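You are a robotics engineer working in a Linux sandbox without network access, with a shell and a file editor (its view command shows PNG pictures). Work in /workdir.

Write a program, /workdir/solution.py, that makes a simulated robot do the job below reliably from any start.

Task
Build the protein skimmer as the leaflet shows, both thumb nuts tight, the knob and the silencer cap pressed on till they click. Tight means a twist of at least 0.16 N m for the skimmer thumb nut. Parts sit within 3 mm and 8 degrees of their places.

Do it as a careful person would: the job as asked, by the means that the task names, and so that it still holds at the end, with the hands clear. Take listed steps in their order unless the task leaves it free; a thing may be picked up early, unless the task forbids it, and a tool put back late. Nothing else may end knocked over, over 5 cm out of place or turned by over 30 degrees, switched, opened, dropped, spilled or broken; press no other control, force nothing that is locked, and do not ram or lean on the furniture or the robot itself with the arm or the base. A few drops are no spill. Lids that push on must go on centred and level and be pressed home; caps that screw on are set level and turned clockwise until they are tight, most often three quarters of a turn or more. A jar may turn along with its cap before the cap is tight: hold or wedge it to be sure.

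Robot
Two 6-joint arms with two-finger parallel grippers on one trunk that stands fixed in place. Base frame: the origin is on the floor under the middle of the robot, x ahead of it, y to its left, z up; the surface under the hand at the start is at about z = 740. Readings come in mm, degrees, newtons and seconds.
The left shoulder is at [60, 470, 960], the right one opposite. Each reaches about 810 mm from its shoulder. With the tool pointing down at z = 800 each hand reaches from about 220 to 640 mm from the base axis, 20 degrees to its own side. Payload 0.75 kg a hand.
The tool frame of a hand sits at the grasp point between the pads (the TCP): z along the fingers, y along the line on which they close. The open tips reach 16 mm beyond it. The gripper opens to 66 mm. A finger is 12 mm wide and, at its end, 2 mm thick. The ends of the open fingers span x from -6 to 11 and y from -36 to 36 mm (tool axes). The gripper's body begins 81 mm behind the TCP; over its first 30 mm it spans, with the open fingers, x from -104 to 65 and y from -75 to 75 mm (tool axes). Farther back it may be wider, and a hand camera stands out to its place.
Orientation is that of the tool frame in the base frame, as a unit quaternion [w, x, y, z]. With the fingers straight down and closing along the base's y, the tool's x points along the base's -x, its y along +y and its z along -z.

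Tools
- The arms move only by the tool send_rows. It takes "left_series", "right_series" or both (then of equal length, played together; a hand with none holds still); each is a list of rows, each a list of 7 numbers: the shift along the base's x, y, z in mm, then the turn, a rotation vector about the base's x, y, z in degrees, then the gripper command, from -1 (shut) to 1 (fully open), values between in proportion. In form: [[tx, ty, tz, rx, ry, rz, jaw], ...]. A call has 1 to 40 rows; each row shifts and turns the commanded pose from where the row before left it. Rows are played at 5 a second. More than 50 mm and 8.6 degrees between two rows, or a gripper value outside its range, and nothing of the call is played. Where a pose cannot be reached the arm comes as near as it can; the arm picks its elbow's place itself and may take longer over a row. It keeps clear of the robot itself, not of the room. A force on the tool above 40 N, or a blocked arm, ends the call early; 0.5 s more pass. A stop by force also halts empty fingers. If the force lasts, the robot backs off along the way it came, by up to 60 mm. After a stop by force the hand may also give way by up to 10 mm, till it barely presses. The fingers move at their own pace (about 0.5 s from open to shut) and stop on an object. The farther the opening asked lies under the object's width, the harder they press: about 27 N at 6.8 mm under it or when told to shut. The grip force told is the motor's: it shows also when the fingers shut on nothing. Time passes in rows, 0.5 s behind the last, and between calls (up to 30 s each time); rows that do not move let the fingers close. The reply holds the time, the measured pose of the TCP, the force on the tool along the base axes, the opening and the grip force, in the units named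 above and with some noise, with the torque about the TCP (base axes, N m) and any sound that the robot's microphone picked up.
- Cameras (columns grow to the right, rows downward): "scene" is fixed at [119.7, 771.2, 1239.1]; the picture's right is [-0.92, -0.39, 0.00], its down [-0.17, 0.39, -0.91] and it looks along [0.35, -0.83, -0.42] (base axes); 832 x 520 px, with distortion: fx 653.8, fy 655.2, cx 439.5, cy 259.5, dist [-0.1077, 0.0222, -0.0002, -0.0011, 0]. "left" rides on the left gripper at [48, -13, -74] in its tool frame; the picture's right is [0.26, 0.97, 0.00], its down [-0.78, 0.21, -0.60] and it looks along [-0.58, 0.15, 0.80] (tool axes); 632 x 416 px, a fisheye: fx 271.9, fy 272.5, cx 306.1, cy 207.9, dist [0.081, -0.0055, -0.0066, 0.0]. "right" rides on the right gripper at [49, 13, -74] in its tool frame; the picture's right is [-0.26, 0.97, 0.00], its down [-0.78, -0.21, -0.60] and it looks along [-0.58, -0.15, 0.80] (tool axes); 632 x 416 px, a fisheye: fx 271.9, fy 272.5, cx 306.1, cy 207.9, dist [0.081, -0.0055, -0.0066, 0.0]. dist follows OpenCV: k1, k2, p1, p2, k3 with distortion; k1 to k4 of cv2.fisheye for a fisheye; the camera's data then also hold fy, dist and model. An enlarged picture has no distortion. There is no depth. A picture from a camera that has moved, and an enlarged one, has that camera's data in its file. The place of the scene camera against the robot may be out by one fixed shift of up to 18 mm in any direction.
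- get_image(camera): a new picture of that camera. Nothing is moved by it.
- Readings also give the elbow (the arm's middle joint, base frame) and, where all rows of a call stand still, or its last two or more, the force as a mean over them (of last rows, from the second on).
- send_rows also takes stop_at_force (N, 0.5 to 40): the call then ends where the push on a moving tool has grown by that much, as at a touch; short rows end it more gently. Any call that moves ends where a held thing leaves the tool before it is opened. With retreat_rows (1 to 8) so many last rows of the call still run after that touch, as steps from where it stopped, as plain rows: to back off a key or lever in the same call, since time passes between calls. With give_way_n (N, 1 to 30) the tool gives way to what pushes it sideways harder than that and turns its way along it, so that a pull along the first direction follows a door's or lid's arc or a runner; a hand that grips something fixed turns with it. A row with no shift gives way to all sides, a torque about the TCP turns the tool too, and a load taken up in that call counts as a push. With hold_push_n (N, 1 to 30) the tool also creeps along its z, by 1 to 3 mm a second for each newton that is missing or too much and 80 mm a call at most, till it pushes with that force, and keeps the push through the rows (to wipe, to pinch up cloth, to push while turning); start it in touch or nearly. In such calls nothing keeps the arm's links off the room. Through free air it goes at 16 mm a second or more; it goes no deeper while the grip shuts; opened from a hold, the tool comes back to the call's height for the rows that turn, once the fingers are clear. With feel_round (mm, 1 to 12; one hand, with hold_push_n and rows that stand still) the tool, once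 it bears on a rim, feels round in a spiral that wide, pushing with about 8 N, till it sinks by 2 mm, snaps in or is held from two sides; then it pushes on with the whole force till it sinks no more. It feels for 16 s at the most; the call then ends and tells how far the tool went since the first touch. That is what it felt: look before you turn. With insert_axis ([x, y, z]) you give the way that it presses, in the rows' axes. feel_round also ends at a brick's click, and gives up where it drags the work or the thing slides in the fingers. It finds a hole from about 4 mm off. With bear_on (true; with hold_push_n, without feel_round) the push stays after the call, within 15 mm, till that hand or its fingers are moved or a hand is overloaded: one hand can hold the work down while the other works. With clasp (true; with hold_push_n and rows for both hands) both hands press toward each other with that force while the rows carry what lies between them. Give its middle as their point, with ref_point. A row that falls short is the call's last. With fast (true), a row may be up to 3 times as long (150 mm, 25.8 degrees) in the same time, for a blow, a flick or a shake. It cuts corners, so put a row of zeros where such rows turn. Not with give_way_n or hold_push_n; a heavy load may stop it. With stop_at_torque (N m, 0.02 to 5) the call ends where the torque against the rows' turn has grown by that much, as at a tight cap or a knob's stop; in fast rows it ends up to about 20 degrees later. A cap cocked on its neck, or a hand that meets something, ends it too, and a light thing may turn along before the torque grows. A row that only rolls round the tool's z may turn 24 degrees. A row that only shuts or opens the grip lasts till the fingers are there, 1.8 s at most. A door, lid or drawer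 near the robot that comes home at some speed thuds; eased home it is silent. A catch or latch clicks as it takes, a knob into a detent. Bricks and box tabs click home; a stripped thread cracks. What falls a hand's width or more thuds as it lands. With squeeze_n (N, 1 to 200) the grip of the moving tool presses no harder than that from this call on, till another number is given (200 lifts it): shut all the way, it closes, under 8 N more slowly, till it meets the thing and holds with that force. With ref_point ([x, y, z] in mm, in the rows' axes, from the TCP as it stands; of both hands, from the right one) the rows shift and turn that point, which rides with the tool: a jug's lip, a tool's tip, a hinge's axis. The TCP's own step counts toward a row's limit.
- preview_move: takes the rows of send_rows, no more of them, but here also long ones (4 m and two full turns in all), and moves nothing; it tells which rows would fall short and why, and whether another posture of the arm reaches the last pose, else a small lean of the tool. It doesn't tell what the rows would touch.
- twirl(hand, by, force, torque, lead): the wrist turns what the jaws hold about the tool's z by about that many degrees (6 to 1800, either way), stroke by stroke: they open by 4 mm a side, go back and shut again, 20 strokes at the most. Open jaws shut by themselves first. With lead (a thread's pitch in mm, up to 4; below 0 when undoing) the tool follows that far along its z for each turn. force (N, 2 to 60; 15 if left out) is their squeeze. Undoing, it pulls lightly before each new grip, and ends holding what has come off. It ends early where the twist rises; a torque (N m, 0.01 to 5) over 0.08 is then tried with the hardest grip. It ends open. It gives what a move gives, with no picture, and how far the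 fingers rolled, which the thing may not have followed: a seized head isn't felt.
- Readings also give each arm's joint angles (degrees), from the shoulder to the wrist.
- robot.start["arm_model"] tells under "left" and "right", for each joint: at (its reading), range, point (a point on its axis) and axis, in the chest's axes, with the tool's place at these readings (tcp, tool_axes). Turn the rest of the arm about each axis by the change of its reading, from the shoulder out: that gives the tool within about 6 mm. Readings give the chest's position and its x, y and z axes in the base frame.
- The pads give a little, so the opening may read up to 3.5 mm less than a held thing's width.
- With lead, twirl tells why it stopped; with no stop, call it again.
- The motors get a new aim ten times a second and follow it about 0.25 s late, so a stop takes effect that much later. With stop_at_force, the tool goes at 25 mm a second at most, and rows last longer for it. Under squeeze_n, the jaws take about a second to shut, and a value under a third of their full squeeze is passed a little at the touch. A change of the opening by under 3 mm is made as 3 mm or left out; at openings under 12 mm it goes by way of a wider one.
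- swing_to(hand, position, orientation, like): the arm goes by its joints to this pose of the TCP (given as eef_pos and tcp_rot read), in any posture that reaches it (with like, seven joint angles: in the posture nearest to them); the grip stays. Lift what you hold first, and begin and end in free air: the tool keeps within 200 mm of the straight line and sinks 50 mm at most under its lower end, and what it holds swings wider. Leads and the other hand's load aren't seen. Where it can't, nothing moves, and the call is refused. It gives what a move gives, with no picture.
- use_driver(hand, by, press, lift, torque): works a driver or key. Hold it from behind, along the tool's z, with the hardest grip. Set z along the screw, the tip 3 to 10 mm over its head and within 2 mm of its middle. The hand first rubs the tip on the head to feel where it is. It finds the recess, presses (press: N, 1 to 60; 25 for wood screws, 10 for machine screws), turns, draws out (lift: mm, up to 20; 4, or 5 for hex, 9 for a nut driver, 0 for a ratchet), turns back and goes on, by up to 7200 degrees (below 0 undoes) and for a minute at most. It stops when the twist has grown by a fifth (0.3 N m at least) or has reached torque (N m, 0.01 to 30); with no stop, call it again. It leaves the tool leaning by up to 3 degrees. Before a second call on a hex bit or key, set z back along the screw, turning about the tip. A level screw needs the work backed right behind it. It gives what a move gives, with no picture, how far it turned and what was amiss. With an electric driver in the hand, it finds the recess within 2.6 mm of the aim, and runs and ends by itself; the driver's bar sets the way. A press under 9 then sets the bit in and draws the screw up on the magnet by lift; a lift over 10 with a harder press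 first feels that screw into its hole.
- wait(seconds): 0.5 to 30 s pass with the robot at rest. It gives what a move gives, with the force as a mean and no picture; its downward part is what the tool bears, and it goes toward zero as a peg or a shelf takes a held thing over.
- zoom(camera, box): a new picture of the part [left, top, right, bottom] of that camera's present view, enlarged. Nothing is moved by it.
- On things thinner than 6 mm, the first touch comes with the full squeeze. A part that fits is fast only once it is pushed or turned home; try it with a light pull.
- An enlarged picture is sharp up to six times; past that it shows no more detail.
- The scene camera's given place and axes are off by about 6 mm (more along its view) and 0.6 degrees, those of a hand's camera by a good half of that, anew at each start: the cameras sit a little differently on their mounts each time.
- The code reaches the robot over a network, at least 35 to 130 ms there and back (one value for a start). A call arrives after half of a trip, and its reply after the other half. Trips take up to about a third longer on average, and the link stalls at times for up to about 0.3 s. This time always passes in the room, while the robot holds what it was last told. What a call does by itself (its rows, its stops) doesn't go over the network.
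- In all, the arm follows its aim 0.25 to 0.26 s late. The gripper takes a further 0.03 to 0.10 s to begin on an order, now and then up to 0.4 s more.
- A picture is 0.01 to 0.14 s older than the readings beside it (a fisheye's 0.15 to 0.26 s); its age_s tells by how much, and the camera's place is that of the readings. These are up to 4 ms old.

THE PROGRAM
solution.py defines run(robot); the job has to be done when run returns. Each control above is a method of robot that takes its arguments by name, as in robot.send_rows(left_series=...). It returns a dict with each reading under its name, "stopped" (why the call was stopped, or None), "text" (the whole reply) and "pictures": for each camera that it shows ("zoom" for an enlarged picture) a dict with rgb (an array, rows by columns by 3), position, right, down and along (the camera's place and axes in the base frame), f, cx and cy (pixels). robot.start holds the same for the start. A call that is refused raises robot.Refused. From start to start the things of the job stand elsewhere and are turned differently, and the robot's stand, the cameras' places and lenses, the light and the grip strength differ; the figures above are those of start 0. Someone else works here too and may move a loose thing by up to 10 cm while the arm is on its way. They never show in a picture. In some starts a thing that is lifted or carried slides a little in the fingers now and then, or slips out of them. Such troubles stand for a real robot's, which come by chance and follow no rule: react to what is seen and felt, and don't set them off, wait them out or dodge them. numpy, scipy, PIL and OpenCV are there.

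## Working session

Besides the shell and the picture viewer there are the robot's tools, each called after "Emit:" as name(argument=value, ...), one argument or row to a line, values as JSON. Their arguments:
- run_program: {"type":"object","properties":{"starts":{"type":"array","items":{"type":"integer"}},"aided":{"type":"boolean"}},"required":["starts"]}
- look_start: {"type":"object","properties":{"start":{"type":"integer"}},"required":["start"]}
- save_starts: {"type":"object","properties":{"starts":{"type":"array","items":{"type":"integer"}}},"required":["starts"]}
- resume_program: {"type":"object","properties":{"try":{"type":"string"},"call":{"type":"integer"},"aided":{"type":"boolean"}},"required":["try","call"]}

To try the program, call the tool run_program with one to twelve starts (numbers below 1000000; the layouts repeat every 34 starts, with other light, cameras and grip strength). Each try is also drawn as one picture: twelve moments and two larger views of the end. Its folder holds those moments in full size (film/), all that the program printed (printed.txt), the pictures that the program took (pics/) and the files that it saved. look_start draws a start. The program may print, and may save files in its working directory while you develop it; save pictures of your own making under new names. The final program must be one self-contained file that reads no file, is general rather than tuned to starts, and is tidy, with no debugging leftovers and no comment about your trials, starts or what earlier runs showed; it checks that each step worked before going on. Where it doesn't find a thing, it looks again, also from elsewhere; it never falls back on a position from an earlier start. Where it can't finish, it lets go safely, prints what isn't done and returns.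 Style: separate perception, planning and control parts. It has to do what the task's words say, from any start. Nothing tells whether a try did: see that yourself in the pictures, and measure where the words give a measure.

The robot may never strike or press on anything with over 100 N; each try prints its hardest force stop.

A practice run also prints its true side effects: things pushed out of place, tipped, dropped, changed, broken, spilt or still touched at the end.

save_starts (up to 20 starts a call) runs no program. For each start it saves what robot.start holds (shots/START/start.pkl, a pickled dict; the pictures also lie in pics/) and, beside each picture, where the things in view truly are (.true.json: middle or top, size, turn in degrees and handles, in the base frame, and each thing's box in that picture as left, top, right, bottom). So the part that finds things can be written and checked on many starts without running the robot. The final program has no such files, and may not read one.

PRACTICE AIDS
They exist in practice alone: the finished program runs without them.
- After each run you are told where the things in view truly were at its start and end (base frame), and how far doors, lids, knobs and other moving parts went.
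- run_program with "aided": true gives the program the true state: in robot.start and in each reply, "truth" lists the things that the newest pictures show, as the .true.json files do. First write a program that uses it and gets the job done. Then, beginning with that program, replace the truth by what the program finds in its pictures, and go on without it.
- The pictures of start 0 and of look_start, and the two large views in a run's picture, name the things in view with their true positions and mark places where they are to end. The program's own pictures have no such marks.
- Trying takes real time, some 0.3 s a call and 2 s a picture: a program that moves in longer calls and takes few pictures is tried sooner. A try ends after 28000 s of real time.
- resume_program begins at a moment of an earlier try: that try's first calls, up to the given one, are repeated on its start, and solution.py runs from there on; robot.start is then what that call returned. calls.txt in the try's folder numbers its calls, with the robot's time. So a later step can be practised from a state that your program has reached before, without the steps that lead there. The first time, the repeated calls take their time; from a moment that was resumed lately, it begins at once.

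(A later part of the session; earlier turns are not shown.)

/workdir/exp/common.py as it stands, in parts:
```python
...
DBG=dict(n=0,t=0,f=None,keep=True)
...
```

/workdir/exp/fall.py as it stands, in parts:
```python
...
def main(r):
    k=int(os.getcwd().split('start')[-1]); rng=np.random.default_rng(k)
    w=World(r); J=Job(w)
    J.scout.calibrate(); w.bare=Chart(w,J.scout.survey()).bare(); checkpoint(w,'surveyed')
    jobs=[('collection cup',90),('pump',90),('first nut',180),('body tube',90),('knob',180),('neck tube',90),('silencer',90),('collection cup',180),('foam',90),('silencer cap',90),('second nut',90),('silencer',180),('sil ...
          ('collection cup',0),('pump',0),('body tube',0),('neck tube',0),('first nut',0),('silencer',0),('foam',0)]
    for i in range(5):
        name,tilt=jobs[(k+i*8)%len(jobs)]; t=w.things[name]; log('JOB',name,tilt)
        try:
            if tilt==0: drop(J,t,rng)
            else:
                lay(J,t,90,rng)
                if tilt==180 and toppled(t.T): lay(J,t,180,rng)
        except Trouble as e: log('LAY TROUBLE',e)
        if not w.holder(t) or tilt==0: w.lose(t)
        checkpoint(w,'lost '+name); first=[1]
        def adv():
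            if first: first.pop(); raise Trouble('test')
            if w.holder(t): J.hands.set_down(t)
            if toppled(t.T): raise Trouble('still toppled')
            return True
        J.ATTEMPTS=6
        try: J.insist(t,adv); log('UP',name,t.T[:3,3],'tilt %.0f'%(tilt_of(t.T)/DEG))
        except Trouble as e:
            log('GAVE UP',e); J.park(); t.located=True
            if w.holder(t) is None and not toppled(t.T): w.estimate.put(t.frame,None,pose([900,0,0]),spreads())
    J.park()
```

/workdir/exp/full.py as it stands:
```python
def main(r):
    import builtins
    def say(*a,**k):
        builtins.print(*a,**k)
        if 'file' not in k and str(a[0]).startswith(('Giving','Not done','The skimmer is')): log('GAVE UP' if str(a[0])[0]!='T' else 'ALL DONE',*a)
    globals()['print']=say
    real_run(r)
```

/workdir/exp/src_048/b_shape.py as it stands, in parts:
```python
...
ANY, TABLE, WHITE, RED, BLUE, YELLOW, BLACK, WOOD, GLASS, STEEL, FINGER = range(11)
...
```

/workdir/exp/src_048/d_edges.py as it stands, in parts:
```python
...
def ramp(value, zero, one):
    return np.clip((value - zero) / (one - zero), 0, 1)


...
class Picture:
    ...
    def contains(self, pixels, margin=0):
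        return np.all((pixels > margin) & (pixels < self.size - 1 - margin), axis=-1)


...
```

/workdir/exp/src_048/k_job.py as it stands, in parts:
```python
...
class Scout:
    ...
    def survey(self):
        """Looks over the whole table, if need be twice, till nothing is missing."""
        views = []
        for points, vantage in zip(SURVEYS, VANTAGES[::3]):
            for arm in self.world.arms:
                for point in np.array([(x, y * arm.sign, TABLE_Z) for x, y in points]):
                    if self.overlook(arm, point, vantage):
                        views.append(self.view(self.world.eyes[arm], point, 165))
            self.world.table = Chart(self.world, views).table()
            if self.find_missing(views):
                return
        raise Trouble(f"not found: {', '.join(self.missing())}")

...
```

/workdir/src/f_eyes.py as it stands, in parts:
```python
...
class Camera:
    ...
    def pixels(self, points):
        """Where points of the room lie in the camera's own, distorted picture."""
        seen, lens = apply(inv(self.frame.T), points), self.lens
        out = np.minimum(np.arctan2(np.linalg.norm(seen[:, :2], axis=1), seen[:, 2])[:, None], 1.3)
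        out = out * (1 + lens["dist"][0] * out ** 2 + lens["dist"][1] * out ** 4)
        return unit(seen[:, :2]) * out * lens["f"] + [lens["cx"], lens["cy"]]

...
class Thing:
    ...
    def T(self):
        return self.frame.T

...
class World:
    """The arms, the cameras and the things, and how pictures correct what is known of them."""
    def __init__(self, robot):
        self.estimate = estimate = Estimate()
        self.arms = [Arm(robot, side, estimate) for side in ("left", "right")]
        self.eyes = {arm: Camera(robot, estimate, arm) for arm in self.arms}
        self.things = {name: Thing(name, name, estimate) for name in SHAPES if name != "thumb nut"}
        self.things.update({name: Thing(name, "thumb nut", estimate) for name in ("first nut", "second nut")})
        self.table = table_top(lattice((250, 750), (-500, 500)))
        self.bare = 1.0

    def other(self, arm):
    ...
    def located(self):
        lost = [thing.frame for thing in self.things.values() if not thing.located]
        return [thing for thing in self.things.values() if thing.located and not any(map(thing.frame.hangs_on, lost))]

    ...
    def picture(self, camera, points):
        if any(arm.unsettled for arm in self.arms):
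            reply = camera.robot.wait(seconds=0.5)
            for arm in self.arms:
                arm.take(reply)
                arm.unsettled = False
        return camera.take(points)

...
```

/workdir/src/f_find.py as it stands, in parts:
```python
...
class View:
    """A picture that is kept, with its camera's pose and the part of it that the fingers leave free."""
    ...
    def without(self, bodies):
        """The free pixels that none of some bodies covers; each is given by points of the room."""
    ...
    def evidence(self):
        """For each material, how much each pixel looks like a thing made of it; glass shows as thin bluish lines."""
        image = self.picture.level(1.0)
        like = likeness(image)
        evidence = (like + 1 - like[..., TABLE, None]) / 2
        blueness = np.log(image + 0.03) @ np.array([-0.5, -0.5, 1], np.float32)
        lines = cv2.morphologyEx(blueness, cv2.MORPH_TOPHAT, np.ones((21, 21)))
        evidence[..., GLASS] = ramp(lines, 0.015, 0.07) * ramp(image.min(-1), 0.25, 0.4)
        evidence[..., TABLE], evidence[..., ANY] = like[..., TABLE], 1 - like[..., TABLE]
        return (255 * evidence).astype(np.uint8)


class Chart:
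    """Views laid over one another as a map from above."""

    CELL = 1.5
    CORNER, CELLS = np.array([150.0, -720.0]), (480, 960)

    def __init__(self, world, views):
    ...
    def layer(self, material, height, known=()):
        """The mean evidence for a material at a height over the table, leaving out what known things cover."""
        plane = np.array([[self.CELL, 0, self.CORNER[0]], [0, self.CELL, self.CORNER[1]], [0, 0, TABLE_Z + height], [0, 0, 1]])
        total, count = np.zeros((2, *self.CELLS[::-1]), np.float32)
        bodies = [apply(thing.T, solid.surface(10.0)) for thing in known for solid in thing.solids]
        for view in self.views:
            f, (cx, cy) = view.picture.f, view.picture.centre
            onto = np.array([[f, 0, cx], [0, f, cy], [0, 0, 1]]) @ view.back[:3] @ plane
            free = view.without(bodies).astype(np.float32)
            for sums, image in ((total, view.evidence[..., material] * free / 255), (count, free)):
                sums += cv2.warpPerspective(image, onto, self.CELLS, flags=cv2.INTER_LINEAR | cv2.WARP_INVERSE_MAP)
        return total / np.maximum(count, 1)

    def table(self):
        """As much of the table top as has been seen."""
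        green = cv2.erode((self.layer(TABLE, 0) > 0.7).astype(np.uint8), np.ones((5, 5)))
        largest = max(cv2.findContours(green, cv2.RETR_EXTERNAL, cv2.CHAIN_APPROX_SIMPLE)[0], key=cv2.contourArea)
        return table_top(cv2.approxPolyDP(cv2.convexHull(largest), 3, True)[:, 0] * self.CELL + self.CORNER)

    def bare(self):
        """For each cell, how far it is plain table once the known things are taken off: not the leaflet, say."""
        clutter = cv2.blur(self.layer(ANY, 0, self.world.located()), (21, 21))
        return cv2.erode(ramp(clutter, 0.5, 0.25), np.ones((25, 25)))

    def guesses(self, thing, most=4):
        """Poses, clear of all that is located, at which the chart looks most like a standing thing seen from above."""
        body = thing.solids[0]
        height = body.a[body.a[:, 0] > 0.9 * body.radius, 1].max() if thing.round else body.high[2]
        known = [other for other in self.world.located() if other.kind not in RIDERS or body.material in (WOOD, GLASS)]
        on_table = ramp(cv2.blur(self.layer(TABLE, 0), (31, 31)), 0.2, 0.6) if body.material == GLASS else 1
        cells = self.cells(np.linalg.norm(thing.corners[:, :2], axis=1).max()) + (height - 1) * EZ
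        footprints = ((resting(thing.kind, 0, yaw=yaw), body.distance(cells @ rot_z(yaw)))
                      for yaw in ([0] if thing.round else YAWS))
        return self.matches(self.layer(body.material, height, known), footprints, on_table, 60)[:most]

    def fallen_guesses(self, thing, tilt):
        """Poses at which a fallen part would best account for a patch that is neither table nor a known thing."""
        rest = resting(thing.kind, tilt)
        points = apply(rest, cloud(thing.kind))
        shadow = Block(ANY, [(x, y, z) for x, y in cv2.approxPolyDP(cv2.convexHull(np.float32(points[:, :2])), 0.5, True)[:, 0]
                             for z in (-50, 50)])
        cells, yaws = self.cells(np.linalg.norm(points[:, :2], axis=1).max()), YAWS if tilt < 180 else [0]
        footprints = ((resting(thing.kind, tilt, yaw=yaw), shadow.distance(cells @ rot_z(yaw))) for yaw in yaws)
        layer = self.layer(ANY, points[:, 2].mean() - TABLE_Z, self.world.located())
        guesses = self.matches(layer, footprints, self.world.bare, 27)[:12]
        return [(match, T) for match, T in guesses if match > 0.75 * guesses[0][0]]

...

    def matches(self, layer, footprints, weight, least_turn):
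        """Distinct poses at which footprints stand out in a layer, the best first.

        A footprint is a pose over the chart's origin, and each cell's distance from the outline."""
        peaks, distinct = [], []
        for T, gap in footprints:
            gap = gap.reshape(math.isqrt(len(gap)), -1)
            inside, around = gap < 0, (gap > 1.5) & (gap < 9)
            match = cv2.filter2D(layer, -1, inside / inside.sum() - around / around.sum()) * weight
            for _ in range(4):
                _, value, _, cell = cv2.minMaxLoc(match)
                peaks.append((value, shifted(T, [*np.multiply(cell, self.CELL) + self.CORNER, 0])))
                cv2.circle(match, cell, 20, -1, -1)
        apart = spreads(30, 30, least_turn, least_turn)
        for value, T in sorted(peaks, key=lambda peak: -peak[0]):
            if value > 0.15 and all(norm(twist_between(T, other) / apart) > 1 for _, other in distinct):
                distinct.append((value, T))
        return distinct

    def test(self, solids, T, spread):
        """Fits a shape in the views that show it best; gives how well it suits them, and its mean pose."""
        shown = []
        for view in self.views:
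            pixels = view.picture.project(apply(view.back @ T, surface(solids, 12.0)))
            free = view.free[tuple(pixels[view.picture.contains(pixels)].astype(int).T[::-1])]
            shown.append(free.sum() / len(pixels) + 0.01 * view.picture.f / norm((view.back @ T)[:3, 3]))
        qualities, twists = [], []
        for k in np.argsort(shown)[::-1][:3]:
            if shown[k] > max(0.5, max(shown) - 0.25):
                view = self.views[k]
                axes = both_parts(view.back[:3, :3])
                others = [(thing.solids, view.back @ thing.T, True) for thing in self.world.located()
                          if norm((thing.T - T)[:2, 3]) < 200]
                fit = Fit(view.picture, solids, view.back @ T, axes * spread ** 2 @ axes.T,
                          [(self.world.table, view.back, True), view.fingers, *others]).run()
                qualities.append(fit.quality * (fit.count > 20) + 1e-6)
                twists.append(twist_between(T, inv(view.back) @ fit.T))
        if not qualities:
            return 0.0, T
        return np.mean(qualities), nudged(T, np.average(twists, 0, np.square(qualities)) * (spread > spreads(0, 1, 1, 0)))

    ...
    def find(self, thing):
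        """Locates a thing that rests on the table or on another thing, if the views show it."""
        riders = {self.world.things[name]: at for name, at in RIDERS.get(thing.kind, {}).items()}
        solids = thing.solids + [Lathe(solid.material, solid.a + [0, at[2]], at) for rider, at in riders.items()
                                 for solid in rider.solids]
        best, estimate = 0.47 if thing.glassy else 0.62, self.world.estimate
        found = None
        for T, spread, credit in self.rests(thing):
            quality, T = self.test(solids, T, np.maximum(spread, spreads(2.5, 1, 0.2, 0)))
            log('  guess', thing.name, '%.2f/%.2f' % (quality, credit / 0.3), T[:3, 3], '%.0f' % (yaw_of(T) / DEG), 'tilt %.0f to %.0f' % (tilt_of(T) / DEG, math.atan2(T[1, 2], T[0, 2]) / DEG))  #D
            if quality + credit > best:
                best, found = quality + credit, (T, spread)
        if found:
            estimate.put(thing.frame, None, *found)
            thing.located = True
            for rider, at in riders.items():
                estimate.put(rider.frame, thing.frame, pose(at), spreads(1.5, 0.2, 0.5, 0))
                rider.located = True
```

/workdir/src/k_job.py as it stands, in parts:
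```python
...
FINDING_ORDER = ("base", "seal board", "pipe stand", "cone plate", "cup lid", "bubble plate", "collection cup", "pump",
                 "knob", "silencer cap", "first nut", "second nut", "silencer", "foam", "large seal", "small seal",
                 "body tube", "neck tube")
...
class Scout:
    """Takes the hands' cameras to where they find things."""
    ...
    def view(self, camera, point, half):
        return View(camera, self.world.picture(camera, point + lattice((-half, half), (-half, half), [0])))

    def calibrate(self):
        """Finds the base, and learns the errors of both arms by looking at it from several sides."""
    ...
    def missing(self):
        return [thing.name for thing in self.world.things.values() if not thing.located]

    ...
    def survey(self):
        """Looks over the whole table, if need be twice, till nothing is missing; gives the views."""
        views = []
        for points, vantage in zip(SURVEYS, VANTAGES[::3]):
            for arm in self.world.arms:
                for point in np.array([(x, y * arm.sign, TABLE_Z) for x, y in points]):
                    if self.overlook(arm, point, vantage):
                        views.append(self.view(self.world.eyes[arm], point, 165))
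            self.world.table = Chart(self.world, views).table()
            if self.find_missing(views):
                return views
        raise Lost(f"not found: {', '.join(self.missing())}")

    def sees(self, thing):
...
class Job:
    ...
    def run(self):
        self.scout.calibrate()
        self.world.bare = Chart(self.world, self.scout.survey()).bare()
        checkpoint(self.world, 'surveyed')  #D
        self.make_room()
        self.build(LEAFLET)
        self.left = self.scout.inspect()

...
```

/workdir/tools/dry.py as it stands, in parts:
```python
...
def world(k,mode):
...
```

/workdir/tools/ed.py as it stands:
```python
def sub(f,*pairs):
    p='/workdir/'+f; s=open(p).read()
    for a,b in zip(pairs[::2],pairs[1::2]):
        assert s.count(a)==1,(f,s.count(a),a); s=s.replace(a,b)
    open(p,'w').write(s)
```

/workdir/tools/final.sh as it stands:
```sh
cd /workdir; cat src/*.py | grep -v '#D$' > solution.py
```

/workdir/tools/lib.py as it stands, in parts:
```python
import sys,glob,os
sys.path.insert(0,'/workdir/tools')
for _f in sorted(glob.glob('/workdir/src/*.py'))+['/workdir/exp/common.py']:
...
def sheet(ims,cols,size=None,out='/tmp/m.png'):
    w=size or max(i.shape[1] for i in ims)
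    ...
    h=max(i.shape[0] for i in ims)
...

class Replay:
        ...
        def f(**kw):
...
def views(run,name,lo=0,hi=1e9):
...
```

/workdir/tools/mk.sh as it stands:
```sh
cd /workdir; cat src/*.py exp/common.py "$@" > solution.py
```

```bash
cd /workdir; cp -r src exp/src_049b; python3 - <<'E'
import sys; sys.path.insert(0,'tools')
from ed import sub
sub('src/f_find.py','''        return (255 * evidence).astype(np.uint8)
''','''        return (255 * evidence).astype(np.uint8)

    @functools.cached_property
    def plain(self):
        """The pixels outside all wide patches that are not table. In those, glass cannot be told from the leaflet's print."""
        width = self.picture.size.max() // 6
        cores = cv2.blur(self.evidence[..., ANY], (width, width)) > 0.85 * 255
        return 1 - cv2.dilate(cores.astype(np.uint8), np.ones((width, width)))
''',
'''            free = view.without(bodies).astype(np.float32)
''','''            free = view.without(bodies).astype(np.float32) * (view.plain if material == GLASS else 1)
''',
'''            free = view.free[tuple(pixels[view.picture.contains(pixels)].astype(int).T[::-1])]
''','''            free = view.free * view.plain if solids[0].material == GLASS else view.free
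            free = free[tuple(pixels[view.picture.contains(pixels)].astype(int).T[::-1])]
''')
E
cat > /tmp/rb.py <<'E'
import sys; sys.path.insert(0,'/workdir/tools')
from lib import *
import lib,io
os.chdir('/tmp'); new=View.plain
fm0=Scout.find_missing
class Done(Exception): pass
def fm(s,views):
    for name in FINDING_ORDER:
        t=s.world.things[name]
        if t.located: continue
        if t.glassy:
            for tag in 'old','new':
                for v in views:
                    v.__dict__.pop('plain',None)
                    if tag=='old': v.plain=1
                DBG['f']=f=io.StringIO(); t.located=False; Chart(s.world,views).find(t)
                print(RUN[-12:].ljust(12),name[:4],tag,' '.join('%s(%s)'%(l.split(name)[1].split()[0],','.join('%.0f'%float(x) for x in l.split('[')[1].split()[:2])) for l in f.getvalue().splitlines() if 'guess' in l),flush=True)
        else: Chart(s.world,views).find(t)
    if os.environ.get('P'): sheet([(v.picture.rgb*(0.4+0.6*v.plain[...,None])).astype(np.uint8) for v in views],4,300)
    raise Done
Scout.find_missing=fm
for RUN in sys.argv[1:]:
    DBG['f']=io.StringIO()
    try:
        r=Replay(RUN); w=World(r); J=Job(w); J.scout.calibrate(); J.scout.survey()
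    except Done: pass
    except Exception as e: print(RUN,'ERR',repr(e)[:80])
E
grep -n '"collection cup"\|"neck tube"\|"body tube"' src/c_parts.py | head -4 | cut -c1-170; (python3 /tmp/rb.py 047_start92 047_start99 047_start143 048_start129 > /tmp/a.txt 2>&1 &); P=1 python3 /tmp/rb.py 049_start38 048_start126 046_start65 049_start40 2>&1 | grep -v "^\S* *coll"; grep -v "^\S* *coll" /tmp/a.txt
```

```text
63:    "body tube": [tube(GLASS, 25.85, 29, 0, 110)],
78:    "neck tube": [tube(GLASS, 11.15, 14, 0, 63.6)],
80:    "collection cup": [tube(RED, 14.65, 29.05, 0, 3), tube(GLASS, 26, 29.05, 3, 59.7), tube(GLASS, 14.65, 17.3, 3, 21.7)],
94:FALLEN_TILTS = {"pump": (90,), "body tube": (90,), "neck tube": (90,), "air pipe": (90,), "outlet pipe": (90,), "foam": (90,),
049_start38  body old 0.45/0.58(423,141) 0.20/0.21(688,266)
049_start38  body new 0.45/0.62(423,141)
049_start38  neck old 0.43/0.59(341,-46) 0.44/0.24(638,-63) 0.23/0.22(351,-587) 0.37/0.20(597,721)
049_start38  neck new 0.43/0.60(341,-46) 0.22/0.26(630,-41) 0.19/0.25(692,252) 0.16/0.18(680,290)
048_start126 body old 0.52/0.64(393,391) 0.19/0.18(693,259)
048_start126 body new 0.52/0.66(393,391)
048_start126 neck old 0.32/0.31(593,620) 0.22/0.26(716,256) 0.19/0.24(694,232) 0.24/0.21(744,293)
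048_start126 neck new 0.13/0.18(687,202) 0.42/0.18(609,-151) 0.16/0.17(696,94)
046_start65 ERR AssertionError((25, 'wait', 'send_rows'))
049_start40  body old 0.45/0.62(494,469)
049_start40  body new 0.45/0.62(494,469)
049_start40  neck old 0.40/0.41(505,-81) 0.41/0.26(805,-208) 0.28/0.20(290,-630) 0.21/0.20(616,-611)
049_start40  neck new 0.21/0.42(672,211) 0.41/0.40(505,-82) 0.24/0.26(640,-42) 0.24/0.23(676,34)
047_start92  body old 0.55/0.65(393,391) 0.22/0.19(693,261) 0.28/0.17(739,66) 0.21/0.15(688,230)
047_start92  body new 0.55/0.67(393,391) 0.20/0.16(622,-94)
047_start92  neck old 0.31/0.28(707,-70) 0.21/0.26(713,19) 0.19/0.21(706,594) 0.51/0.20(610,-151)
047_start92  neck new 0.22/0.32(695,110) 0.37/0.31(700,-76) 0.28/0.29(713,179) 0.19/0.25(677,64)
047_start99  body old 0.44/0.43(601,408) 0.27/0.15(755,-74)
047_start99  body new 0.44/0.42(601,408) 0.22/0.15(661,107)
047_start99  neck old 0.35/0.43(723,-363) 0.15/0.22(732,-231) 0.32/0.22(593,616) 0.28/0.21(768,-223)
047_start99  neck new 0.35/0.45(723,-363) 0.23/0.23(693,87) 0.12/0.21(695,-88) 0.20/0.20(689,131)
047_start143 body old 0.49/0.56(442,426) 0.19/0.18(568,635)
047_start143 body new 0.49/0.56(442,426) 0.18/0.17(628,-50)
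```

View /tmp/m.png

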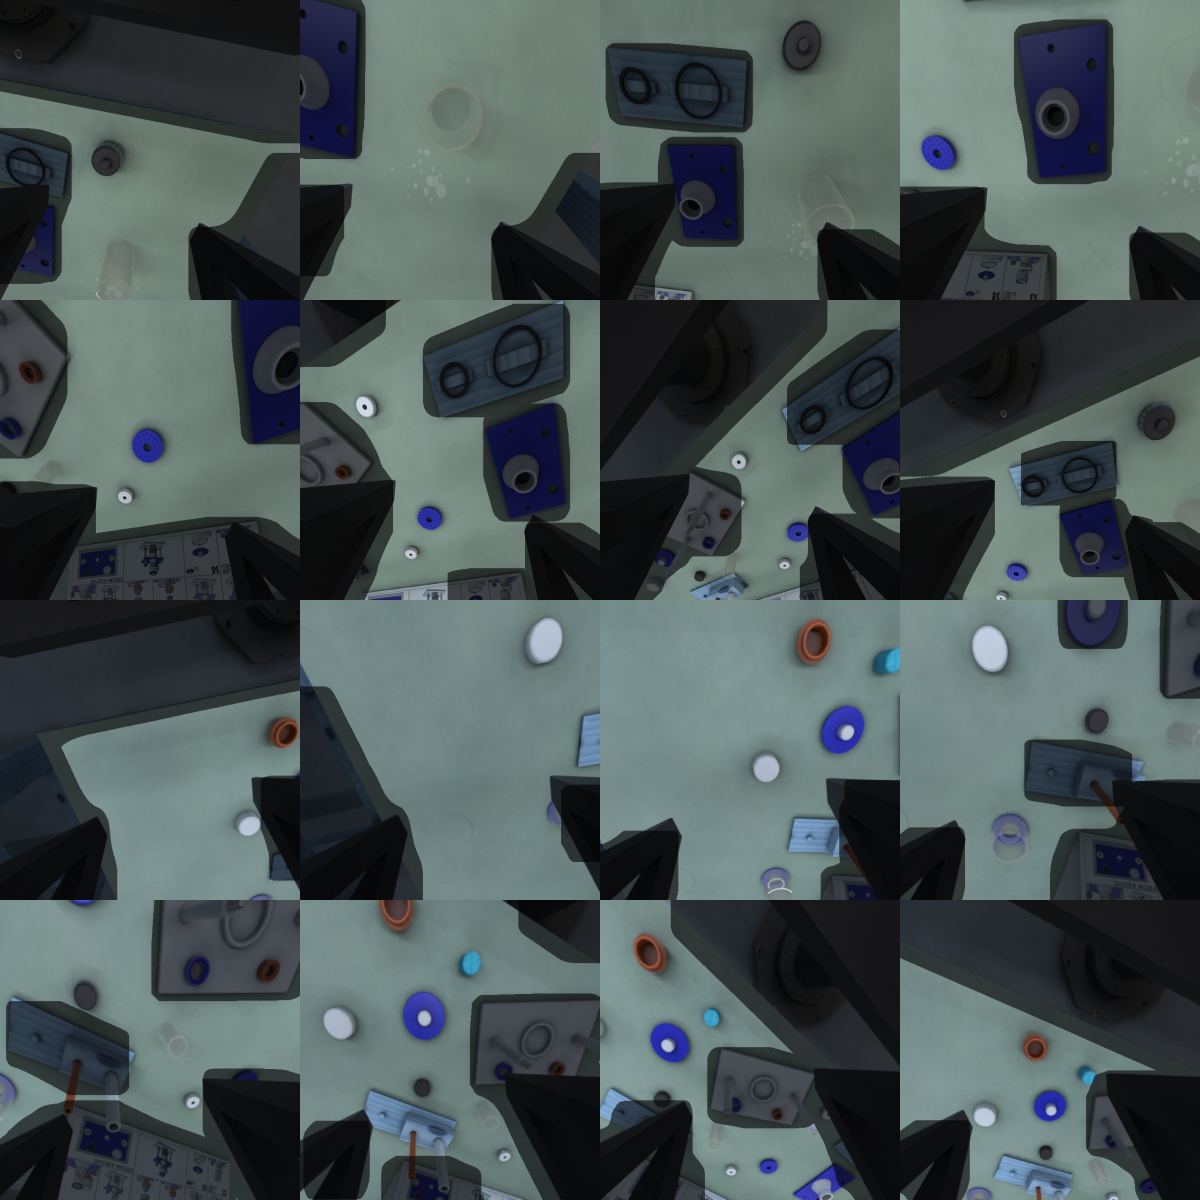

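```bash
cd /workdir; python3 - <<'E'
import sys; sys.path.insert(0,'tools')
from ed import sub
sub('src/f_find.py','''        cores = cv2.blur(self.evidence[..., ANY], (width, width)) > 0.85 * 255
        return 1 - cv2.dilate(cores.astype(np.uint8), np.ones((width, width)))
''','''        cores = cv2.blur(np.pad(self.evidence[..., ANY], width, "edge"), (width, width)) > 0.85 * 255
        return 1 - cv2.dilate(cores.astype(np.uint8), np.ones((width, width)))[width:-width, width:-width]
''')
E
(python3 /tmp/rb.py 047_start92 047_start99 047_start143 048_start129 048_start131 > /tmp/a.txt 2>&1 &); python3 /tmp/rb.py 049_start38 048_start126 049_start40 049_start35 047_start146 2>&1 | grep -E "new|ERR"; sleep 8;  grep -E "new|ERR" /tmp/a.txt
```

```text
049_start38  coll new 0.59/0.51(435,-245) 0.29/0.26(868,-169) 0.25/0.16(872,-242)
049_start38  body new 0.45/0.61(423,141)
049_start38  neck new 0.43/0.60(341,-46)
048_start126 coll new 0.56/0.47(554,-393) 0.31/0.22(865,-146) 0.28/0.20(858,-178) 0.23/0.16(385,184)
048_start126 body new 0.52/0.66(393,391)
048_start126 neck new 0.42/0.18(609,-151)
049_start40  coll new 0.47/0.39(684,-310)
049_start40  body new 0.45/0.62(494,469)
049_start40  neck new 0.41/0.40(505,-82)
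049_start35  coll new 0.63/0.59(374,-364) 0.26/0.15(482,-128)
049_start35  body new 0.55/0.55(499,354)
049_start35  neck new 0.49/0.64(316,-150)
047_start146 coll new 0.53/0.40(734,-404) 0.17/0.16(866,144)
047_start146 body new 0.54/0.37(541,294)
047_start146 neck new 0.45/0.55(410,-342)
047_start92  coll new 0.61/0.49(555,-393) 0.31/0.24(865,-145) 0.25/0.22(865,-180) 0.26/0.17(373,181)
047_start92  body new 0.55/0.67(393,391)
047_start92  neck new 0.51/0.20(610,-151)
047_start99  coll new 0.64/0.47(481,-341) 0.27/0.20(882,182) 0.27/0.16(802,-229)
047_start99  body new 0.44/0.42(601,408)
047_start99  neck new 0.35/0.45(723,-363)
047_start143 coll new 0.59/0.53(525,-408) 0.14/0.16(875,-127)
047_start143 body new 0.49/0.56(442,426)
047_start143 neck new 0.42/0.41(572,-53) 0.28/0.21(639,331)
048_start129 coll new 0.64/0.57(368,-418) 0.25/0.22(787,-321) 0.19/0.15(870,-217)
048_start129 body new 0.36/0.38(561,291)
048_start129 neck new 0.41/0.66(561,-531)
048_start131 coll new 0.63/0.58(335,-380)
048_start131 body new 0.34/0.55(581,470)
048_start131 neck new 0.42/0.65(350,-127) 0.30/0.19(572,172)
```

```bash
cd /workdir; python3 - <<'E'
import sys; sys.path.insert(0,'tools')
from ed import sub
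sub('src/f_eyes.py','''        self.bare = 1.0
''','')
sub('src/k_job.py','''                return views
        raise Lost''','''                return
        raise Lost''','''till nothing is missing; gives the views."""''','''till nothing is missing."""''',
'''        self.world.bare = Chart(self.world, self.scout.survey()).bare()
''','''        self.scout.survey()
''')
sub('src/f_find.py','''    def bare(self):
        """For each cell, how far it is plain table once the known things are taken off: not the leaflet, say."""
        clutter = cv2.blur(self.layer(ANY, 0, self.world.located()), (21, 21))
        return cv2.erode(ramp(clutter, 0.5, 0.25), np.ones((25, 25)))

''','',
'''        on_table = ramp(cv2.blur(self.layer(TABLE, 0), (31, 31)), 0.2, 0.6) if body.material == GLASS else 1
''','',
'footprints, on_table, 60)','footprints, 60)','footprints, self.world.bare, 27)','footprints, 27)',
'def matches(self, layer, footprints, weight, least_turn)','def matches(self, layer, footprints, least_turn)',
' - around / around.sum()) * weight',' - around / around.sum())',
'(view.plain if material == GLASS else 1)','(view.plain if material in (GLASS, ANY) else 1)',
'''"""The pixels outside all wide patches that are not table. In those, glass cannot be told from the leaflet's print."""''',
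'''"""The pixels outside all wide patches that are not table: there, the leaflet's print could pass for a faint part."""''',
'0.47 if thing.glassy else 0.62','0.42 if thing.glassy else 0.62')
E
sed -i 's/w.bare=Chart(w,J.scout.survey()).bare();/J.scout.survey();/' exp/fall.py
cat > /tmp/rf.py <<'E'
import sys; sys.path.insert(0,'/workdir/tools')
from lib import *
import lib,io
run=sys.argv[1]; os.chdir('/tmp'); G=vars(lib)
exec(open('/workdir/exp/fall.py').read(),G); G['checkpoint']=lambda *a:None
os.getcwd=lambda:run
DBG['f']=open('/tmp/rf_%s.txt'%run,'w')
try: G['main'](Replay(run))
except Exception as e: print(repr(e)[:100])
DBG['f'].close()
E
(python3 /tmp/rb.py 047_start92 047_start99 048_start129 048_start126 049_start40 > /tmp/a.txt 2>&1 &); for r in 049_start38 049_start35 049_start39; do python3 /tmp/rf.py $r; awk '/JOB/{p=1} p' /tmp/rf_$r.txt | grep -E "JOB|guess|UP " | cut -c5-100 | head -24; done;  grep -E "new|ERR" /tmp/a.txt
```

```text
test; looking again
AssertionError((109, 'wait', 'send_rows'))
 JOB neck tube 0
   guess neck tube 0.23/0.23 [ 322.09 -124.44  740.  ] 0 tilt 0 to 0
   guess neck tube 0.25/0.18 [ 325.16 -158.32  740.  ] 0 tilt 0 to 0
   guess neck tube 0.52/0.33 [ 338.36 -167.24  754.  ] 97 tilt 90 to 97
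   guess neck tube 0.51/0.33 [ 330.31 -104.14  754.  ] -83 tilt 90 to -83
   guess neck tube 0.51/0.16 [ 338.32 -167.23  754.  ] 97 tilt 90 to 97
test; looking again
AssertionError((96, 'send_rows', 'wait'))
 JOB collection cup 0
test; looking again
test; looking again
the right arm cannot reach there; looking again
the right arm cannot reach there; looking again
AssertionError((139, 'send_rows', 'wait'))
 JOB first nut 0
   guess first nut 0.62/0.95 [345.93  27.44 740.  ] 0 tilt 0 to 0
   guess first nut 0.34/0.55 [720.56 -10.82 740.  ] 0 tilt 0 to 0
   guess first nut 0.39/0.56 [335.92  22.24 752.55] 28 tilt 90 to 28
   guess first nut 0.57/0.56 [342.76  18.18 752.55] 75 tilt 90 to 75
   guess first nut 0.50/0.56 [355.78  23.62 752.55] 157 tilt 90 to 157
   guess first nut 0.39/0.56 [350.6   35.98 752.55] -121 tilt 90 to -121
   guess first nut 0.55/0.54 [342.51  18.49 752.55] 73 tilt 90 to 73
   guess first nut 0.50/0.54 [348.83  34.73 752.55] -97 tilt 90 to -97
   guess first nut 0.48/0.53 [355.26  19.81 752.55] 143 tilt 90 to 143
   guess first nut 0.47/0.53 [338.69  29.67 752.55] -31 tilt 90 to -31
   guess first nut 0.48/0.52 [346.07  35.16 752.55] -82 tilt 90 to -82
   guess first nut 0.50/0.52 [347.96  15.48 752.55] 95 tilt 90 to 95
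   guess first nut 0.70/0.63 [347.32  24.81 757.  ] 180 tilt 180 to 0
 UP first nut [345.93  27.44 740.  ] tilt 0
 JOB neck tube 90
047_start92  coll new 0.61/0.49(555,-393) 0.31/0.24(865,-145) 0.25/0.22(865,-180) 0.26/0.17(373,181)
047_start92  body new 0.55/0.67(393,391)
047_start92  neck new 0.51/0.20(610,-151)
047_start99  coll new 0.64/0.47(481,-341) 0.27/0.20(882,182) 0.27/0.16(802,-229)
047_start99  body new 0.44/0.42(601,408)
047_start99  neck new 0.35/0.45(723,-363) 0.17/0.19(409,-340)
048_start129 coll new 0.64/0.57(368,-418) 0.25/0.22(787,-321) 0.19/0.15(870,-217)
048_start129 body new 0.36/0.38(561,291)
048_start129 neck new 0.41/0.66(561,-531) 0.29/0.16(658,-352)
```

```bash
cd /workdir; sh tools/final.sh; awk 'length>130' solution.py | cut -c1-160; wc -l solution.py; sh tools/mk.sh exp/full.py; rm -rf exp/src_049b; cp -r src exp/src_050; df -h /workdir | tail -1
```

```text
        """Plans anew for a part that is still held after a failure; a grasp that no longer suits, or keeps failing, is given up."""
2728 solution.py
/dev/vda        252G   16G   66G  19% /
```

Emit:
run_program(
  starts=[148,149,150,151,152,153,154,155],
)

```text
start 148: the program ran to its end; ended at 1727 s after 1239 calls; force stops 2, the hardest at 40 N; side effects: none; picture: runs/050_start148/film.png
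truly, at the start (base frame, mm): skimmer base middle [469.0, 65.0, 812.0], turned -2.0 degrees; large seal middle [315.0, 354.0, 759.0], turned -95.0 degrees; skimmer pump middle [415.0, 377.0, 768.0], turned -162.0 degrees; bubble plate middle [558.0, 518.0, 746.0], turned -124.0 degrees; body tube middle [413.0, 190.0, 795.0], turned -159.0 degrees; cone plate middle [583.0, 339.0, 765.0], turned -113.0 degrees; outlet pipe middle [592.0, -55.0, 823.0], turned -90.0 degrees; air pipe middle [591.0, -105.0, 820.0], turned -90.0 degrees; air silencer middle [561.0, -188.0, 766.0], turned -179.0 degrees; silencer foam middle [305.0, 40.0, 756.0], turned -39.0 degrees; neck tube middle [517.0, -60.0, 772.0], turned 6.0 degrees; small seal middle [307.0, 275.0, 759.0], turned -95.0 degrees; collection cup middle [479.0, -142.0, 770.0], turned 61.0 degrees; cup lid middle [339.0, -206.0, 753.0], turned 130.0 degrees; skimmer thumb nut middle [397.0, -73.0, 748.0], turned 77.0 degrees; skimmer thumb nut middle [291.0, 94.0, 748.0], turned -117.0 degrees
truly, at the end (base frame, mm): skimmer base middle [366.0, -1.0, 812.0], turned -119.0 degrees; large seal middle [356.0, 5.0, 754.0], turned -73.0 degrees; skimmer pump middle [357.0, 5.0, 780.0], turned 159.0 degrees; bubble plate middle [357.0, 5.0, 798.0], turned 147.0 degrees; body tube middle [356.0, 4.0, 812.0], turned -177.0 degrees; cone plate middle [369.0, -2.0, 892.0], turned -119.0 degrees; outlet pipe middle [375.0, -58.0, 827.0], turned -48.0 degrees; air pipe middle [419.0, 22.0, 824.0], turned -75.0 degrees; air silencer middle [419.0, 21.0, 903.0], turned -163.0 degrees; silencer foam middle [420.0, 20.0, 917.0], turned -128.0 degrees; neck tube middle [357.0, 4.0, 935.0], turned 24.0 degrees; small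 seal middle [357.0, 4.0, 920.0], turned 114.0 degrees; collection cup middle [356.0, 4.0, 952.0], turned 77.0 degrees; cup lid middle [356.0, 4.0, 989.0], turned 86.0 degrees; skimmer thumb nut middle [325.0, -54.0, 884.0], turned -64.0 degrees; skimmer thumb nut middle [389.0, 62.0, 884.0], turned 13.0 degrees
the bubble plate is not where it was; looking again
the fingers met something at the air pipe; looking again
The skimmer is built.

start 149: the program ran to its end; ended at 1841 s after 1271 calls; force stops 0; side effects: none; picture: runs/050_start149/film.png
truly, at the start (base frame, mm): skimmer base middle [462.0, 39.0, 812.0], turned -100.0 degrees; large seal middle [380.0, 298.0, 759.0], turned -70.0 degrees; skimmer pump middle [555.0, 188.0, 768.0], turned -48.0 degrees; bubble plate middle [623.0, 53.0, 746.0], turned 170.0 degrees; body tube middle [319.0, 55.0, 795.0], turned 123.0 degrees; cone plate middle [582.0, 343.0, 765.0], turned 69.0 degrees; outlet pipe middle [525.0, -216.0, 823.0], turned -68.0 degrees; air pipe middle [544.0, -262.0, 820.0], turned -68.0 degrees; air silencer middle [577.0, -106.0, 758.0], turned 174.0 degrees; silencer foam middle [630.0, -45.0, 756.0], turned -24.0 degrees; neck tube middle [362.0, -283.0, 772.0], turned 35.0 degrees; small seal middle [408.0, 222.0, 759.0], turned -70.0 degrees; collection cup middle [428.0, -259.0, 770.0], turned 6.0 degrees; cup lid middle [345.0, -203.0, 753.0], turned -83.0 degrees; skimmer thumb nut middle [326.0, -69.0, 748.0], turned -23.0 degrees; skimmer thumb nut middle [434.0, -142.0, 748.0], turned -47.0 degrees
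truly, at the end (base frame, mm): skimmer base middle [329.0, 12.0, 812.0], turned -91.0 degrees; large seal middle [319.0, 12.0, 754.0], turned -51.0 degrees; skimmer pump middle [319.0, 12.0, 780.0], turned -92.0 degrees; bubble plate middle [319.0, 11.0, 798.0], turned -169.0 degrees; body tube middle [319.0, 12.0, 812.0], turned 121.0 degrees; cone plate middle [333.0, 13.0, 892.0], turned -91.0 degrees; outlet pipe middle [364.0, -34.0, 827.0], turned -58.0 degrees; air pipe middle [366.0, 58.0, 824.0], turned -14.0 degrees; air silencer middle [365.0, 58.0, 903.0], turned -157.0 degrees; silencer foam middle [365.0, 57.0, 917.0], turned 9.0 degrees; neck tube middle [320.0, 13.0, 935.0], turned 46.0 degrees; small seal middle [319.0, 13.0, 920.0], turned -155.0 degrees; collection cup middle [319.0, 12.0, 952.0], turned 10.0 degrees; cup lid middle [319.0, 12.0, 989.0], turned -124.0 degrees; skimmer thumb nut middle [320.0, 78.0, 884.0], turned 29.0 degrees; skimmer thumb nut middle [318.0, -54.0, 884.0], turned -114.0 degrees
stopped in row 4 (right hand): the held thing left the tool; the commanded pose is now the measured one; looking again
the right hand met something; looking again
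The skimmer is built.

start 150: the program ran to its end; ended at 1739 s after 1238 calls; force stops 1, the hardest at 40 N; side effects: none; picture: runs/050_start150/film.png
truly, at the start (base frame, mm): skimmer base middle [450.0, 48.0, 812.0], turned 93.0 degrees; large seal middle [317.0, 287.0, 759.0], turned -79.0 degrees; skimmer pump middle [586.0, -63.0, 768.0], turned -138.0 degrees; bubble plate middle [438.0, 210.0, 746.0], turned 34.0 degrees; body tube middle [440.0, 348.0, 795.0], turned -101.0 degrees; cone plate middle [592.0, 221.0, 765.0], turned -84.0 degrees; outlet pipe middle [568.0, -151.0, 823.0], turned -85.0 degrees; air pipe middle [572.0, -201.0, 820.0], turned -85.0 degrees; air silencer middle [654.0, -233.0, 758.0], turned 118.0 degrees; silencer foam middle [309.0, 138.0, 756.0], turned 102.0 degrees; neck tube middle [449.0, -114.0, 772.0], turned 103.0 degrees; small seal middle [332.0, 208.0, 759.0], turned -79.0 degrees; collection cup middle [367.0, -422.0, 770.0], turned 92.0 degrees; cup lid middle [428.0, -206.0, 753.0], turned -74.0 degrees; skimmer thumb nut middle [595.0, 87.0, 748.0], turned 58.0 degrees; skimmer thumb nut middle [328.0, -208.0, 748.0], turned 173.0 degrees
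truly, at the end (base frame, mm): skimmer base middle [345.0, -2.0, 812.0], turned -62.0 degrees; large seal middle [336.0, -6.0, 754.0], turned -73.0 degrees; skimmer pump middle [336.0, -6.0, 780.0], turned -100.0 degrees; bubble plate middle [336.0, -6.0, 798.0], turned 31.0 degrees; body tube middle [336.0, -6.0, 812.0], turned -143.0 degrees; cone plate middle [347.0, -1.0, 892.0], turned -62.0 degrees; outlet pipe middle [398.0, -25.0, 827.0], turned -56.0 degrees; air pipe middle [354.0, 56.0, 825.0], turned -39.0 degrees; air silencer middle [353.0, 56.0, 903.0], turned 155.0 degrees; silencer foam middle [352.0, 55.0, 917.0], turned 162.0 degrees; neck tube middle [336.0, -7.0, 935.0], turned 72.0 degrees; small seal middle [335.0, -7.0, 920.0], turned 170.0 degrees; collection cup middle [336.0, -6.0, 952.0], turned 71.0 degrees; cup lid middle [335.0, -6.0, 989.0], turned -107.0 degrees; skimmer thumb nut middle [305.0, 52.0, 884.0], turned -65.0 degrees; skimmer thumb nut middle [367.0, -65.0, 884.0], turned 142.0 degrees
the collection cup is not seen where it should be; looking again
The skimmer is built.

start 151: the program ran to its end; ended at 1783 s after 1256 calls; force stops 0; side effects: none; picture: runs/050_start151/film.png
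truly, at the start (base frame, mm): skimmer base middle [460.0, -82.0, 812.0], turned -92.0 degrees; large seal middle [321.0, 148.0, 759.0], turned -82.0 degrees; skimmer pump middle [430.0, 55.0, 768.0], turned -23.0 degrees; bubble plate middle [422.0, 156.0, 746.0], turned 170.0 degrees; body tube middle [317.0, 283.0, 795.0], turned 34.0 degrees; cone plate middle [550.0, 156.0, 765.0], turned -85.0 degrees; outlet pipe middle [567.0, -284.0, 823.0], turned -81.0 degrees; air pipe middle [575.0, -333.0, 820.0], turned -81.0 degrees; air silencer middle [429.0, -265.0, 758.0], turned -116.0 degrees; silencer foam middle [283.0, -187.0, 756.0], turned 162.0 degrees; neck tube middle [339.0, -74.0, 772.0], turned 154.0 degrees; small seal middle [332.0, 69.0, 759.0], turned -82.0 degrees; collection cup middle [423.0, -484.0, 770.0], turned -135.0 degrees; cup lid middle [364.0, -374.0, 753.0], turned -85.0 degrees; skimmer thumb nut middle [605.0, -120.0, 748.0], turned 97.0 degrees; skimmer thumb nut middle [587.0, -37.0, 748.0], turned -177.0 degrees
truly, at the end (base frame, mm): skimmer base middle [346.0, -64.0, 812.0], turned 179.0 degrees; large seal middle [346.0, -54.0, 754.0], turned 37.0 degrees; skimmer pump middle [346.0, -53.0, 780.0], turned 42.0 degrees; bubble plate middle [346.0, -52.0, 798.0], turned 9.0 degrees; body tube middle [346.0, -53.0, 812.0], turned 47.0 degrees; cone plate middle [346.0, -66.0, 892.0], turned 179.0 degrees; outlet pipe middle [300.0, -99.0, 827.0], turned 22.0 degrees; air pipe middle [392.0, -100.0, 825.0], turned -70.0 degrees; air silencer middle [392.0, -99.0, 903.0], turned -92.0 degrees; silencer foam middle [392.0, -100.0, 917.0], turned 71.0 degrees; neck tube middle [346.0, -53.0, 935.0], turned -174.0 degrees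; small seal middle [346.0, -54.0, 920.0], turned -2.0 degrees; collection cup middle [346.0, -53.0, 952.0], turned -53.0 degrees; cup lid middle [346.0, -53.0, 989.0], turned -137.0 degrees; skimmer thumb nut middle [412.0, -55.0, 884.0], turned 96.0 degrees; skimmer thumb nut middle [280.0, -52.0, 884.0], turned -179.0 degrees
The skimmer is built.

start 152: the program ran to its end; ended at 1716 s after 1210 calls; force stops 0; side effects: none; picture: runs/050_start152/film.png
truly, at the start (base frame, mm): skimmer base middle [489.0, 31.0, 812.0], turned -179.0 degrees; large seal middle [338.0, 288.0, 759.0], turned -92.0 degrees; skimmer pump middle [491.0, 251.0, 768.0], turned -143.0 degrees; bubble plate middle [442.0, 358.0, 746.0], turned 138.0 degrees; body tube middle [327.0, 65.0, 795.0], turned -158.0 degrees; cone plate middle [593.0, 253.0, 765.0], turned -94.0 degrees; outlet pipe middle [598.0, -182.0, 823.0], turned -90.0 degrees; air pipe middle [598.0, -232.0, 820.0], turned -90.0 degrees; air silencer middle [533.0, -251.0, 758.0], turned 3.0 degrees; silencer foam middle [360.0, -316.0, 756.0], turned 88.0 degrees; neck tube middle [472.0, -293.0, 772.0], turned -46.0 degrees; small seal middle [335.0, 208.0, 759.0], turned -92.0 degrees; collection cup middle [459.0, -213.0, 770.0], turned 14.0 degrees; cup lid middle [365.0, -220.0, 753.0], turned -35.0 degrees; skimmer thumb nut middle [537.0, -70.0, 748.0], turned -34.0 degrees; skimmer thumb nut middle [444.0, 159.0, 748.0], turned -140.0 degrees
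truly, at the end (base frame, mm): skimmer base middle [328.0, -2.0, 812.0], turned -92.0 degrees; large seal middle [318.0, -2.0, 754.0], turned -53.0 degrees; skimmer pump middle [318.0, -3.0, 780.0], turned 169.0 degrees; bubble plate middle [318.0, -3.0, 798.0], turned 179.0 degrees; body tube middle [317.0, -3.0, 812.0], turned -136.0 degrees; cone plate middle [331.0, -2.0, 892.0], turned -92.0 degrees; outlet pipe middle [362.0, -50.0, 827.0], turned -61.0 degrees; air pipe middle [365.0, 43.0, 825.0], turned -56.0 degrees; air silencer middle [365.0, 44.0, 903.0], turned 50.0 degrees; silencer foam middle [364.0, 43.0, 917.0], turned -158.0 degrees; neck tube middle [318.0, -2.0, 935.0], turned -7.0 degrees; small seal middle [318.0, -2.0, 920.0], turned 177.0 degrees; collection cup middle [318.0, -2.0, 952.0], turned 39.0 degrees; cup lid middle [318.0, -3.0, 989.0], turned -45.0 degrees; skimmer thumb nut middle [315.0, -68.0, 884.0], turned -166.0 degrees; skimmer thumb nut middle [320.0, 64.0, 884.0], turned -131.0 degrees
The skimmer is built.

start 153: the program ran to its end; ended at 1697 s after 1190 calls; force stops 0; side effects: none; picture: runs/050_start153/film.png
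truly, at the start (base frame, mm): skimmer base middle [460.0, -67.0, 812.0], turned -95.0 degrees; large seal middle [311.0, 140.0, 759.0], turned -82.0 degrees; skimmer pump middle [636.0, -56.0, 768.0], turned -174.0 degrees; bubble plate middle [431.0, 166.0, 746.0], turned 35.0 degrees; body tube middle [376.0, 324.0, 795.0], turned -38.0 degrees; cone plate middle [564.0, 168.0, 765.0], turned -95.0 degrees; outlet pipe middle [487.0, -225.0, 823.0], turned -67.0 degrees; air pipe middle [507.0, -271.0, 820.0], turned -67.0 degrees; air silencer middle [552.0, -352.0, 766.0], turned 29.0 degrees; silencer foam middle [554.0, -431.0, 756.0], turned 84.0 degrees; neck tube middle [412.0, -493.0, 772.0], turned 45.0 degrees; small seal middle [322.0, 61.0, 759.0], turned -82.0 degrees; collection cup middle [389.0, -298.0, 770.0], turned 86.0 degrees; cup lid middle [482.0, -441.0, 753.0], turned 172.0 degrees; skimmer thumb nut middle [574.0, -135.0, 748.0], turned 94.0 degrees; skimmer thumb nut middle [325.0, -101.0, 748.0], turned -109.0 degrees
truly, at the end (base frame, mm): skimmer base middle [354.0, -66.0, 812.0], turned 178.0 degrees; large seal middle [355.0, -56.0, 754.0], turned 38.0 degrees; skimmer pump middle [355.0, -55.0, 780.0], turned -120.0 degrees; bubble plate middle [355.0, -55.0, 798.0], turned 34.0 degrees; body tube middle [356.0, -56.0, 812.0], turned -90.0 degrees; cone plate middle [354.0, -69.0, 892.0], turned 178.0 degrees; outlet pipe middle [307.0, -100.0, 827.0], turned -40.0 degrees; air pipe middle [399.0, -104.0, 825.0], turned -43.0 degrees; air silencer middle [398.0, -103.0, 903.0], turned 63.0 degrees; neck tube middle [354.0, -56.0, 935.0], turned 147.0 degrees; small seal middle [353.0, -57.0, 920.0], turned 85.0 degrees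; collection cup middle [354.0, -57.0, 952.0], turned 114.0 degrees; cup lid middle [354.0, -57.0, 989.0], turned -155.0 degrees; skimmer thumb nut middle [421.0, -59.0, 884.0], turned -172.0 degrees; skimmer thumb nut middle [289.0, -53.0, 884.0], turned -19.0 degrees; level knob middle [307.0, -100.0, 899.0], turned 79.0 degrees
The skimmer is built.

start 154: the program ran to its end; ended at 1681 s after 1212 calls; force stops 0; side effects: none; picture: runs/050_start154/film.png
truly, at the start (base frame, mm): skimmer base middle [492.0, 43.0, 812.0], turned -89.0 degrees; large seal middle [325.0, 259.0, 759.0], turned -80.0 degrees; skimmer pump middle [323.0, 95.0, 768.0], turned 48.0 degrees; bubble plate middle [428.0, 207.0, 746.0], turned 159.0 degrees; body tube middle [355.0, 455.0, 795.0], turned 165.0 degrees; cone plate middle [570.0, 284.0, 765.0], turned -80.0 degrees; outlet pipe middle [603.0, -157.0, 823.0], turned -88.0 degrees; air pipe middle [606.0, -207.0, 820.0], turned -88.0 degrees; air silencer middle [565.0, -359.0, 758.0], turned -67.0 degrees; silencer foam middle [376.0, -221.0, 756.0], turned 113.0 degrees; neck tube middle [493.0, -268.0, 772.0], turned -72.0 degrees; small seal middle [339.0, 180.0, 759.0], turned -80.0 degrees; collection cup middle [448.0, -170.0, 770.0], turned -126.0 degrees; cup lid middle [313.0, -319.0, 753.0], turned -179.0 degrees; skimmer thumb nut middle [341.0, -80.0, 748.0], turned -81.0 degrees; skimmer thumb nut middle [296.0, -226.0, 748.0], turned -99.0 degrees
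truly, at the end (base frame, mm): skimmer base middle [327.0, 0.0, 812.0], turned -92.0 degrees; large seal middle [317.0, 0.0, 754.0], turned -51.0 degrees; skimmer pump middle [317.0, 0.0, 780.0], turned 31.0 degrees; bubble plate middle [318.0, 0.0, 798.0], turned 133.0 degrees; body tube middle [317.0, 0.0, 812.0], turned 157.0 degrees; cone plate middle [331.0, -1.0, 892.0], turned -92.0 degrees; outlet pipe middle [361.0, -47.0, 827.0], turned -60.0 degrees; air pipe middle [365.0, 44.0, 825.0], turned -50.0 degrees; air silencer middle [366.0, 44.0, 903.0], turned -19.0 degrees; silencer foam middle [365.0, 44.0, 917.0], turned 69.0 degrees; neck tube middle [317.0, 0.0, 935.0], turned -45.0 degrees; small seal middle [317.0, 0.0, 920.0], turned -15.0 degrees; collection cup middle [317.0, 0.0, 952.0], turned -98.0 degrees; cup lid middle [317.0, 0.0, 989.0], turned 114.0 degrees; skimmer thumb nut middle [320.0, 66.0, 884.0], turned -69.0 degrees; skimmer thumb nut middle [315.0, -66.0, 884.0], turned -164.0 degrees
The skimmer is built.

start 155: the program ran to its end; ended at 1743 s after 1201 calls; force stops 0; side effects: none; picture: runs/050_start155/film.png
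truly, at the start (base frame, mm): skimmer base middle [449.0, 26.0, 812.0], turned -91.0 degrees; large seal middle [331.0, 295.0, 759.0], turned -83.0 degrees; skimmer pump middle [372.0, 454.0, 768.0], turned 19.0 degrees; bubble plate middle [446.0, 164.0, 746.0], turned 17.0 degrees; body tube middle [474.0, 350.0, 795.0], turned 74.0 degrees; cone plate middle [625.0, 252.0, 765.0], turned 145.0 degrees; outlet pipe middle [614.0, -146.0, 823.0], turned -84.0 degrees; air pipe middle [619.0, -196.0, 820.0], turned -84.0 degrees; air silencer middle [379.0, -340.0, 758.0], turned -97.0 degrees; silencer foam middle [609.0, 20.0, 756.0], turned -167.0 degrees; neck tube middle [501.0, -332.0, 772.0], turned 104.0 degrees; small seal middle [340.0, 216.0, 759.0], turned -83.0 degrees; collection cup middle [566.0, -54.0, 770.0], turned 92.0 degrees; cup lid middle [397.0, -130.0, 753.0], turned -37.0 degrees; skimmer thumb nut middle [300.0, 0.0, 748.0], turned -98.0 degrees; skimmer thumb nut middle [294.0, -190.0, 748.0], turned 114.0 degrees
truly, at the end (base frame, mm): skimmer base middle [332.0, -4.0, 812.0], turned -91.0 degrees; large seal middle [322.0, -3.0, 754.0], turned -49.0 degrees; skimmer pump middle [321.0, -3.0, 780.0], turned 28.0 degrees; bubble plate middle [321.0, -3.0, 798.0], turned -4.0 degrees; body tube middle [322.0, -4.0, 812.0], turned 88.0 degrees; cone plate middle [335.0, -4.0, 892.0], turned -91.0 degrees; outlet pipe middle [367.0, -51.0, 827.0], turned -59.0 degrees; air pipe middle [369.0, 41.0, 825.0], turned -48.0 degrees; air silencer middle [370.0, 40.0, 903.0], turned 11.0 degrees; silencer foam middle [369.0, 40.0, 917.0], turned 152.0 degrees; neck tube middle [323.0, -3.0, 935.0], turned 142.0 degrees; small seal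 middle [323.0, -3.0, 920.0], turned -16.0 degrees; collection cup middle [322.0, -3.0, 952.0], turned 110.0 degrees; cup lid middle [322.0, -3.0, 989.0], turned 33.0 degrees; skimmer thumb nut middle [323.0, 63.0, 884.0], turned -100.0 degrees; skimmer thumb nut middle [321.0, -69.0, 884.0], turned 72.0 degrees
the left hand met something; looking again
The skimmer is built.
```

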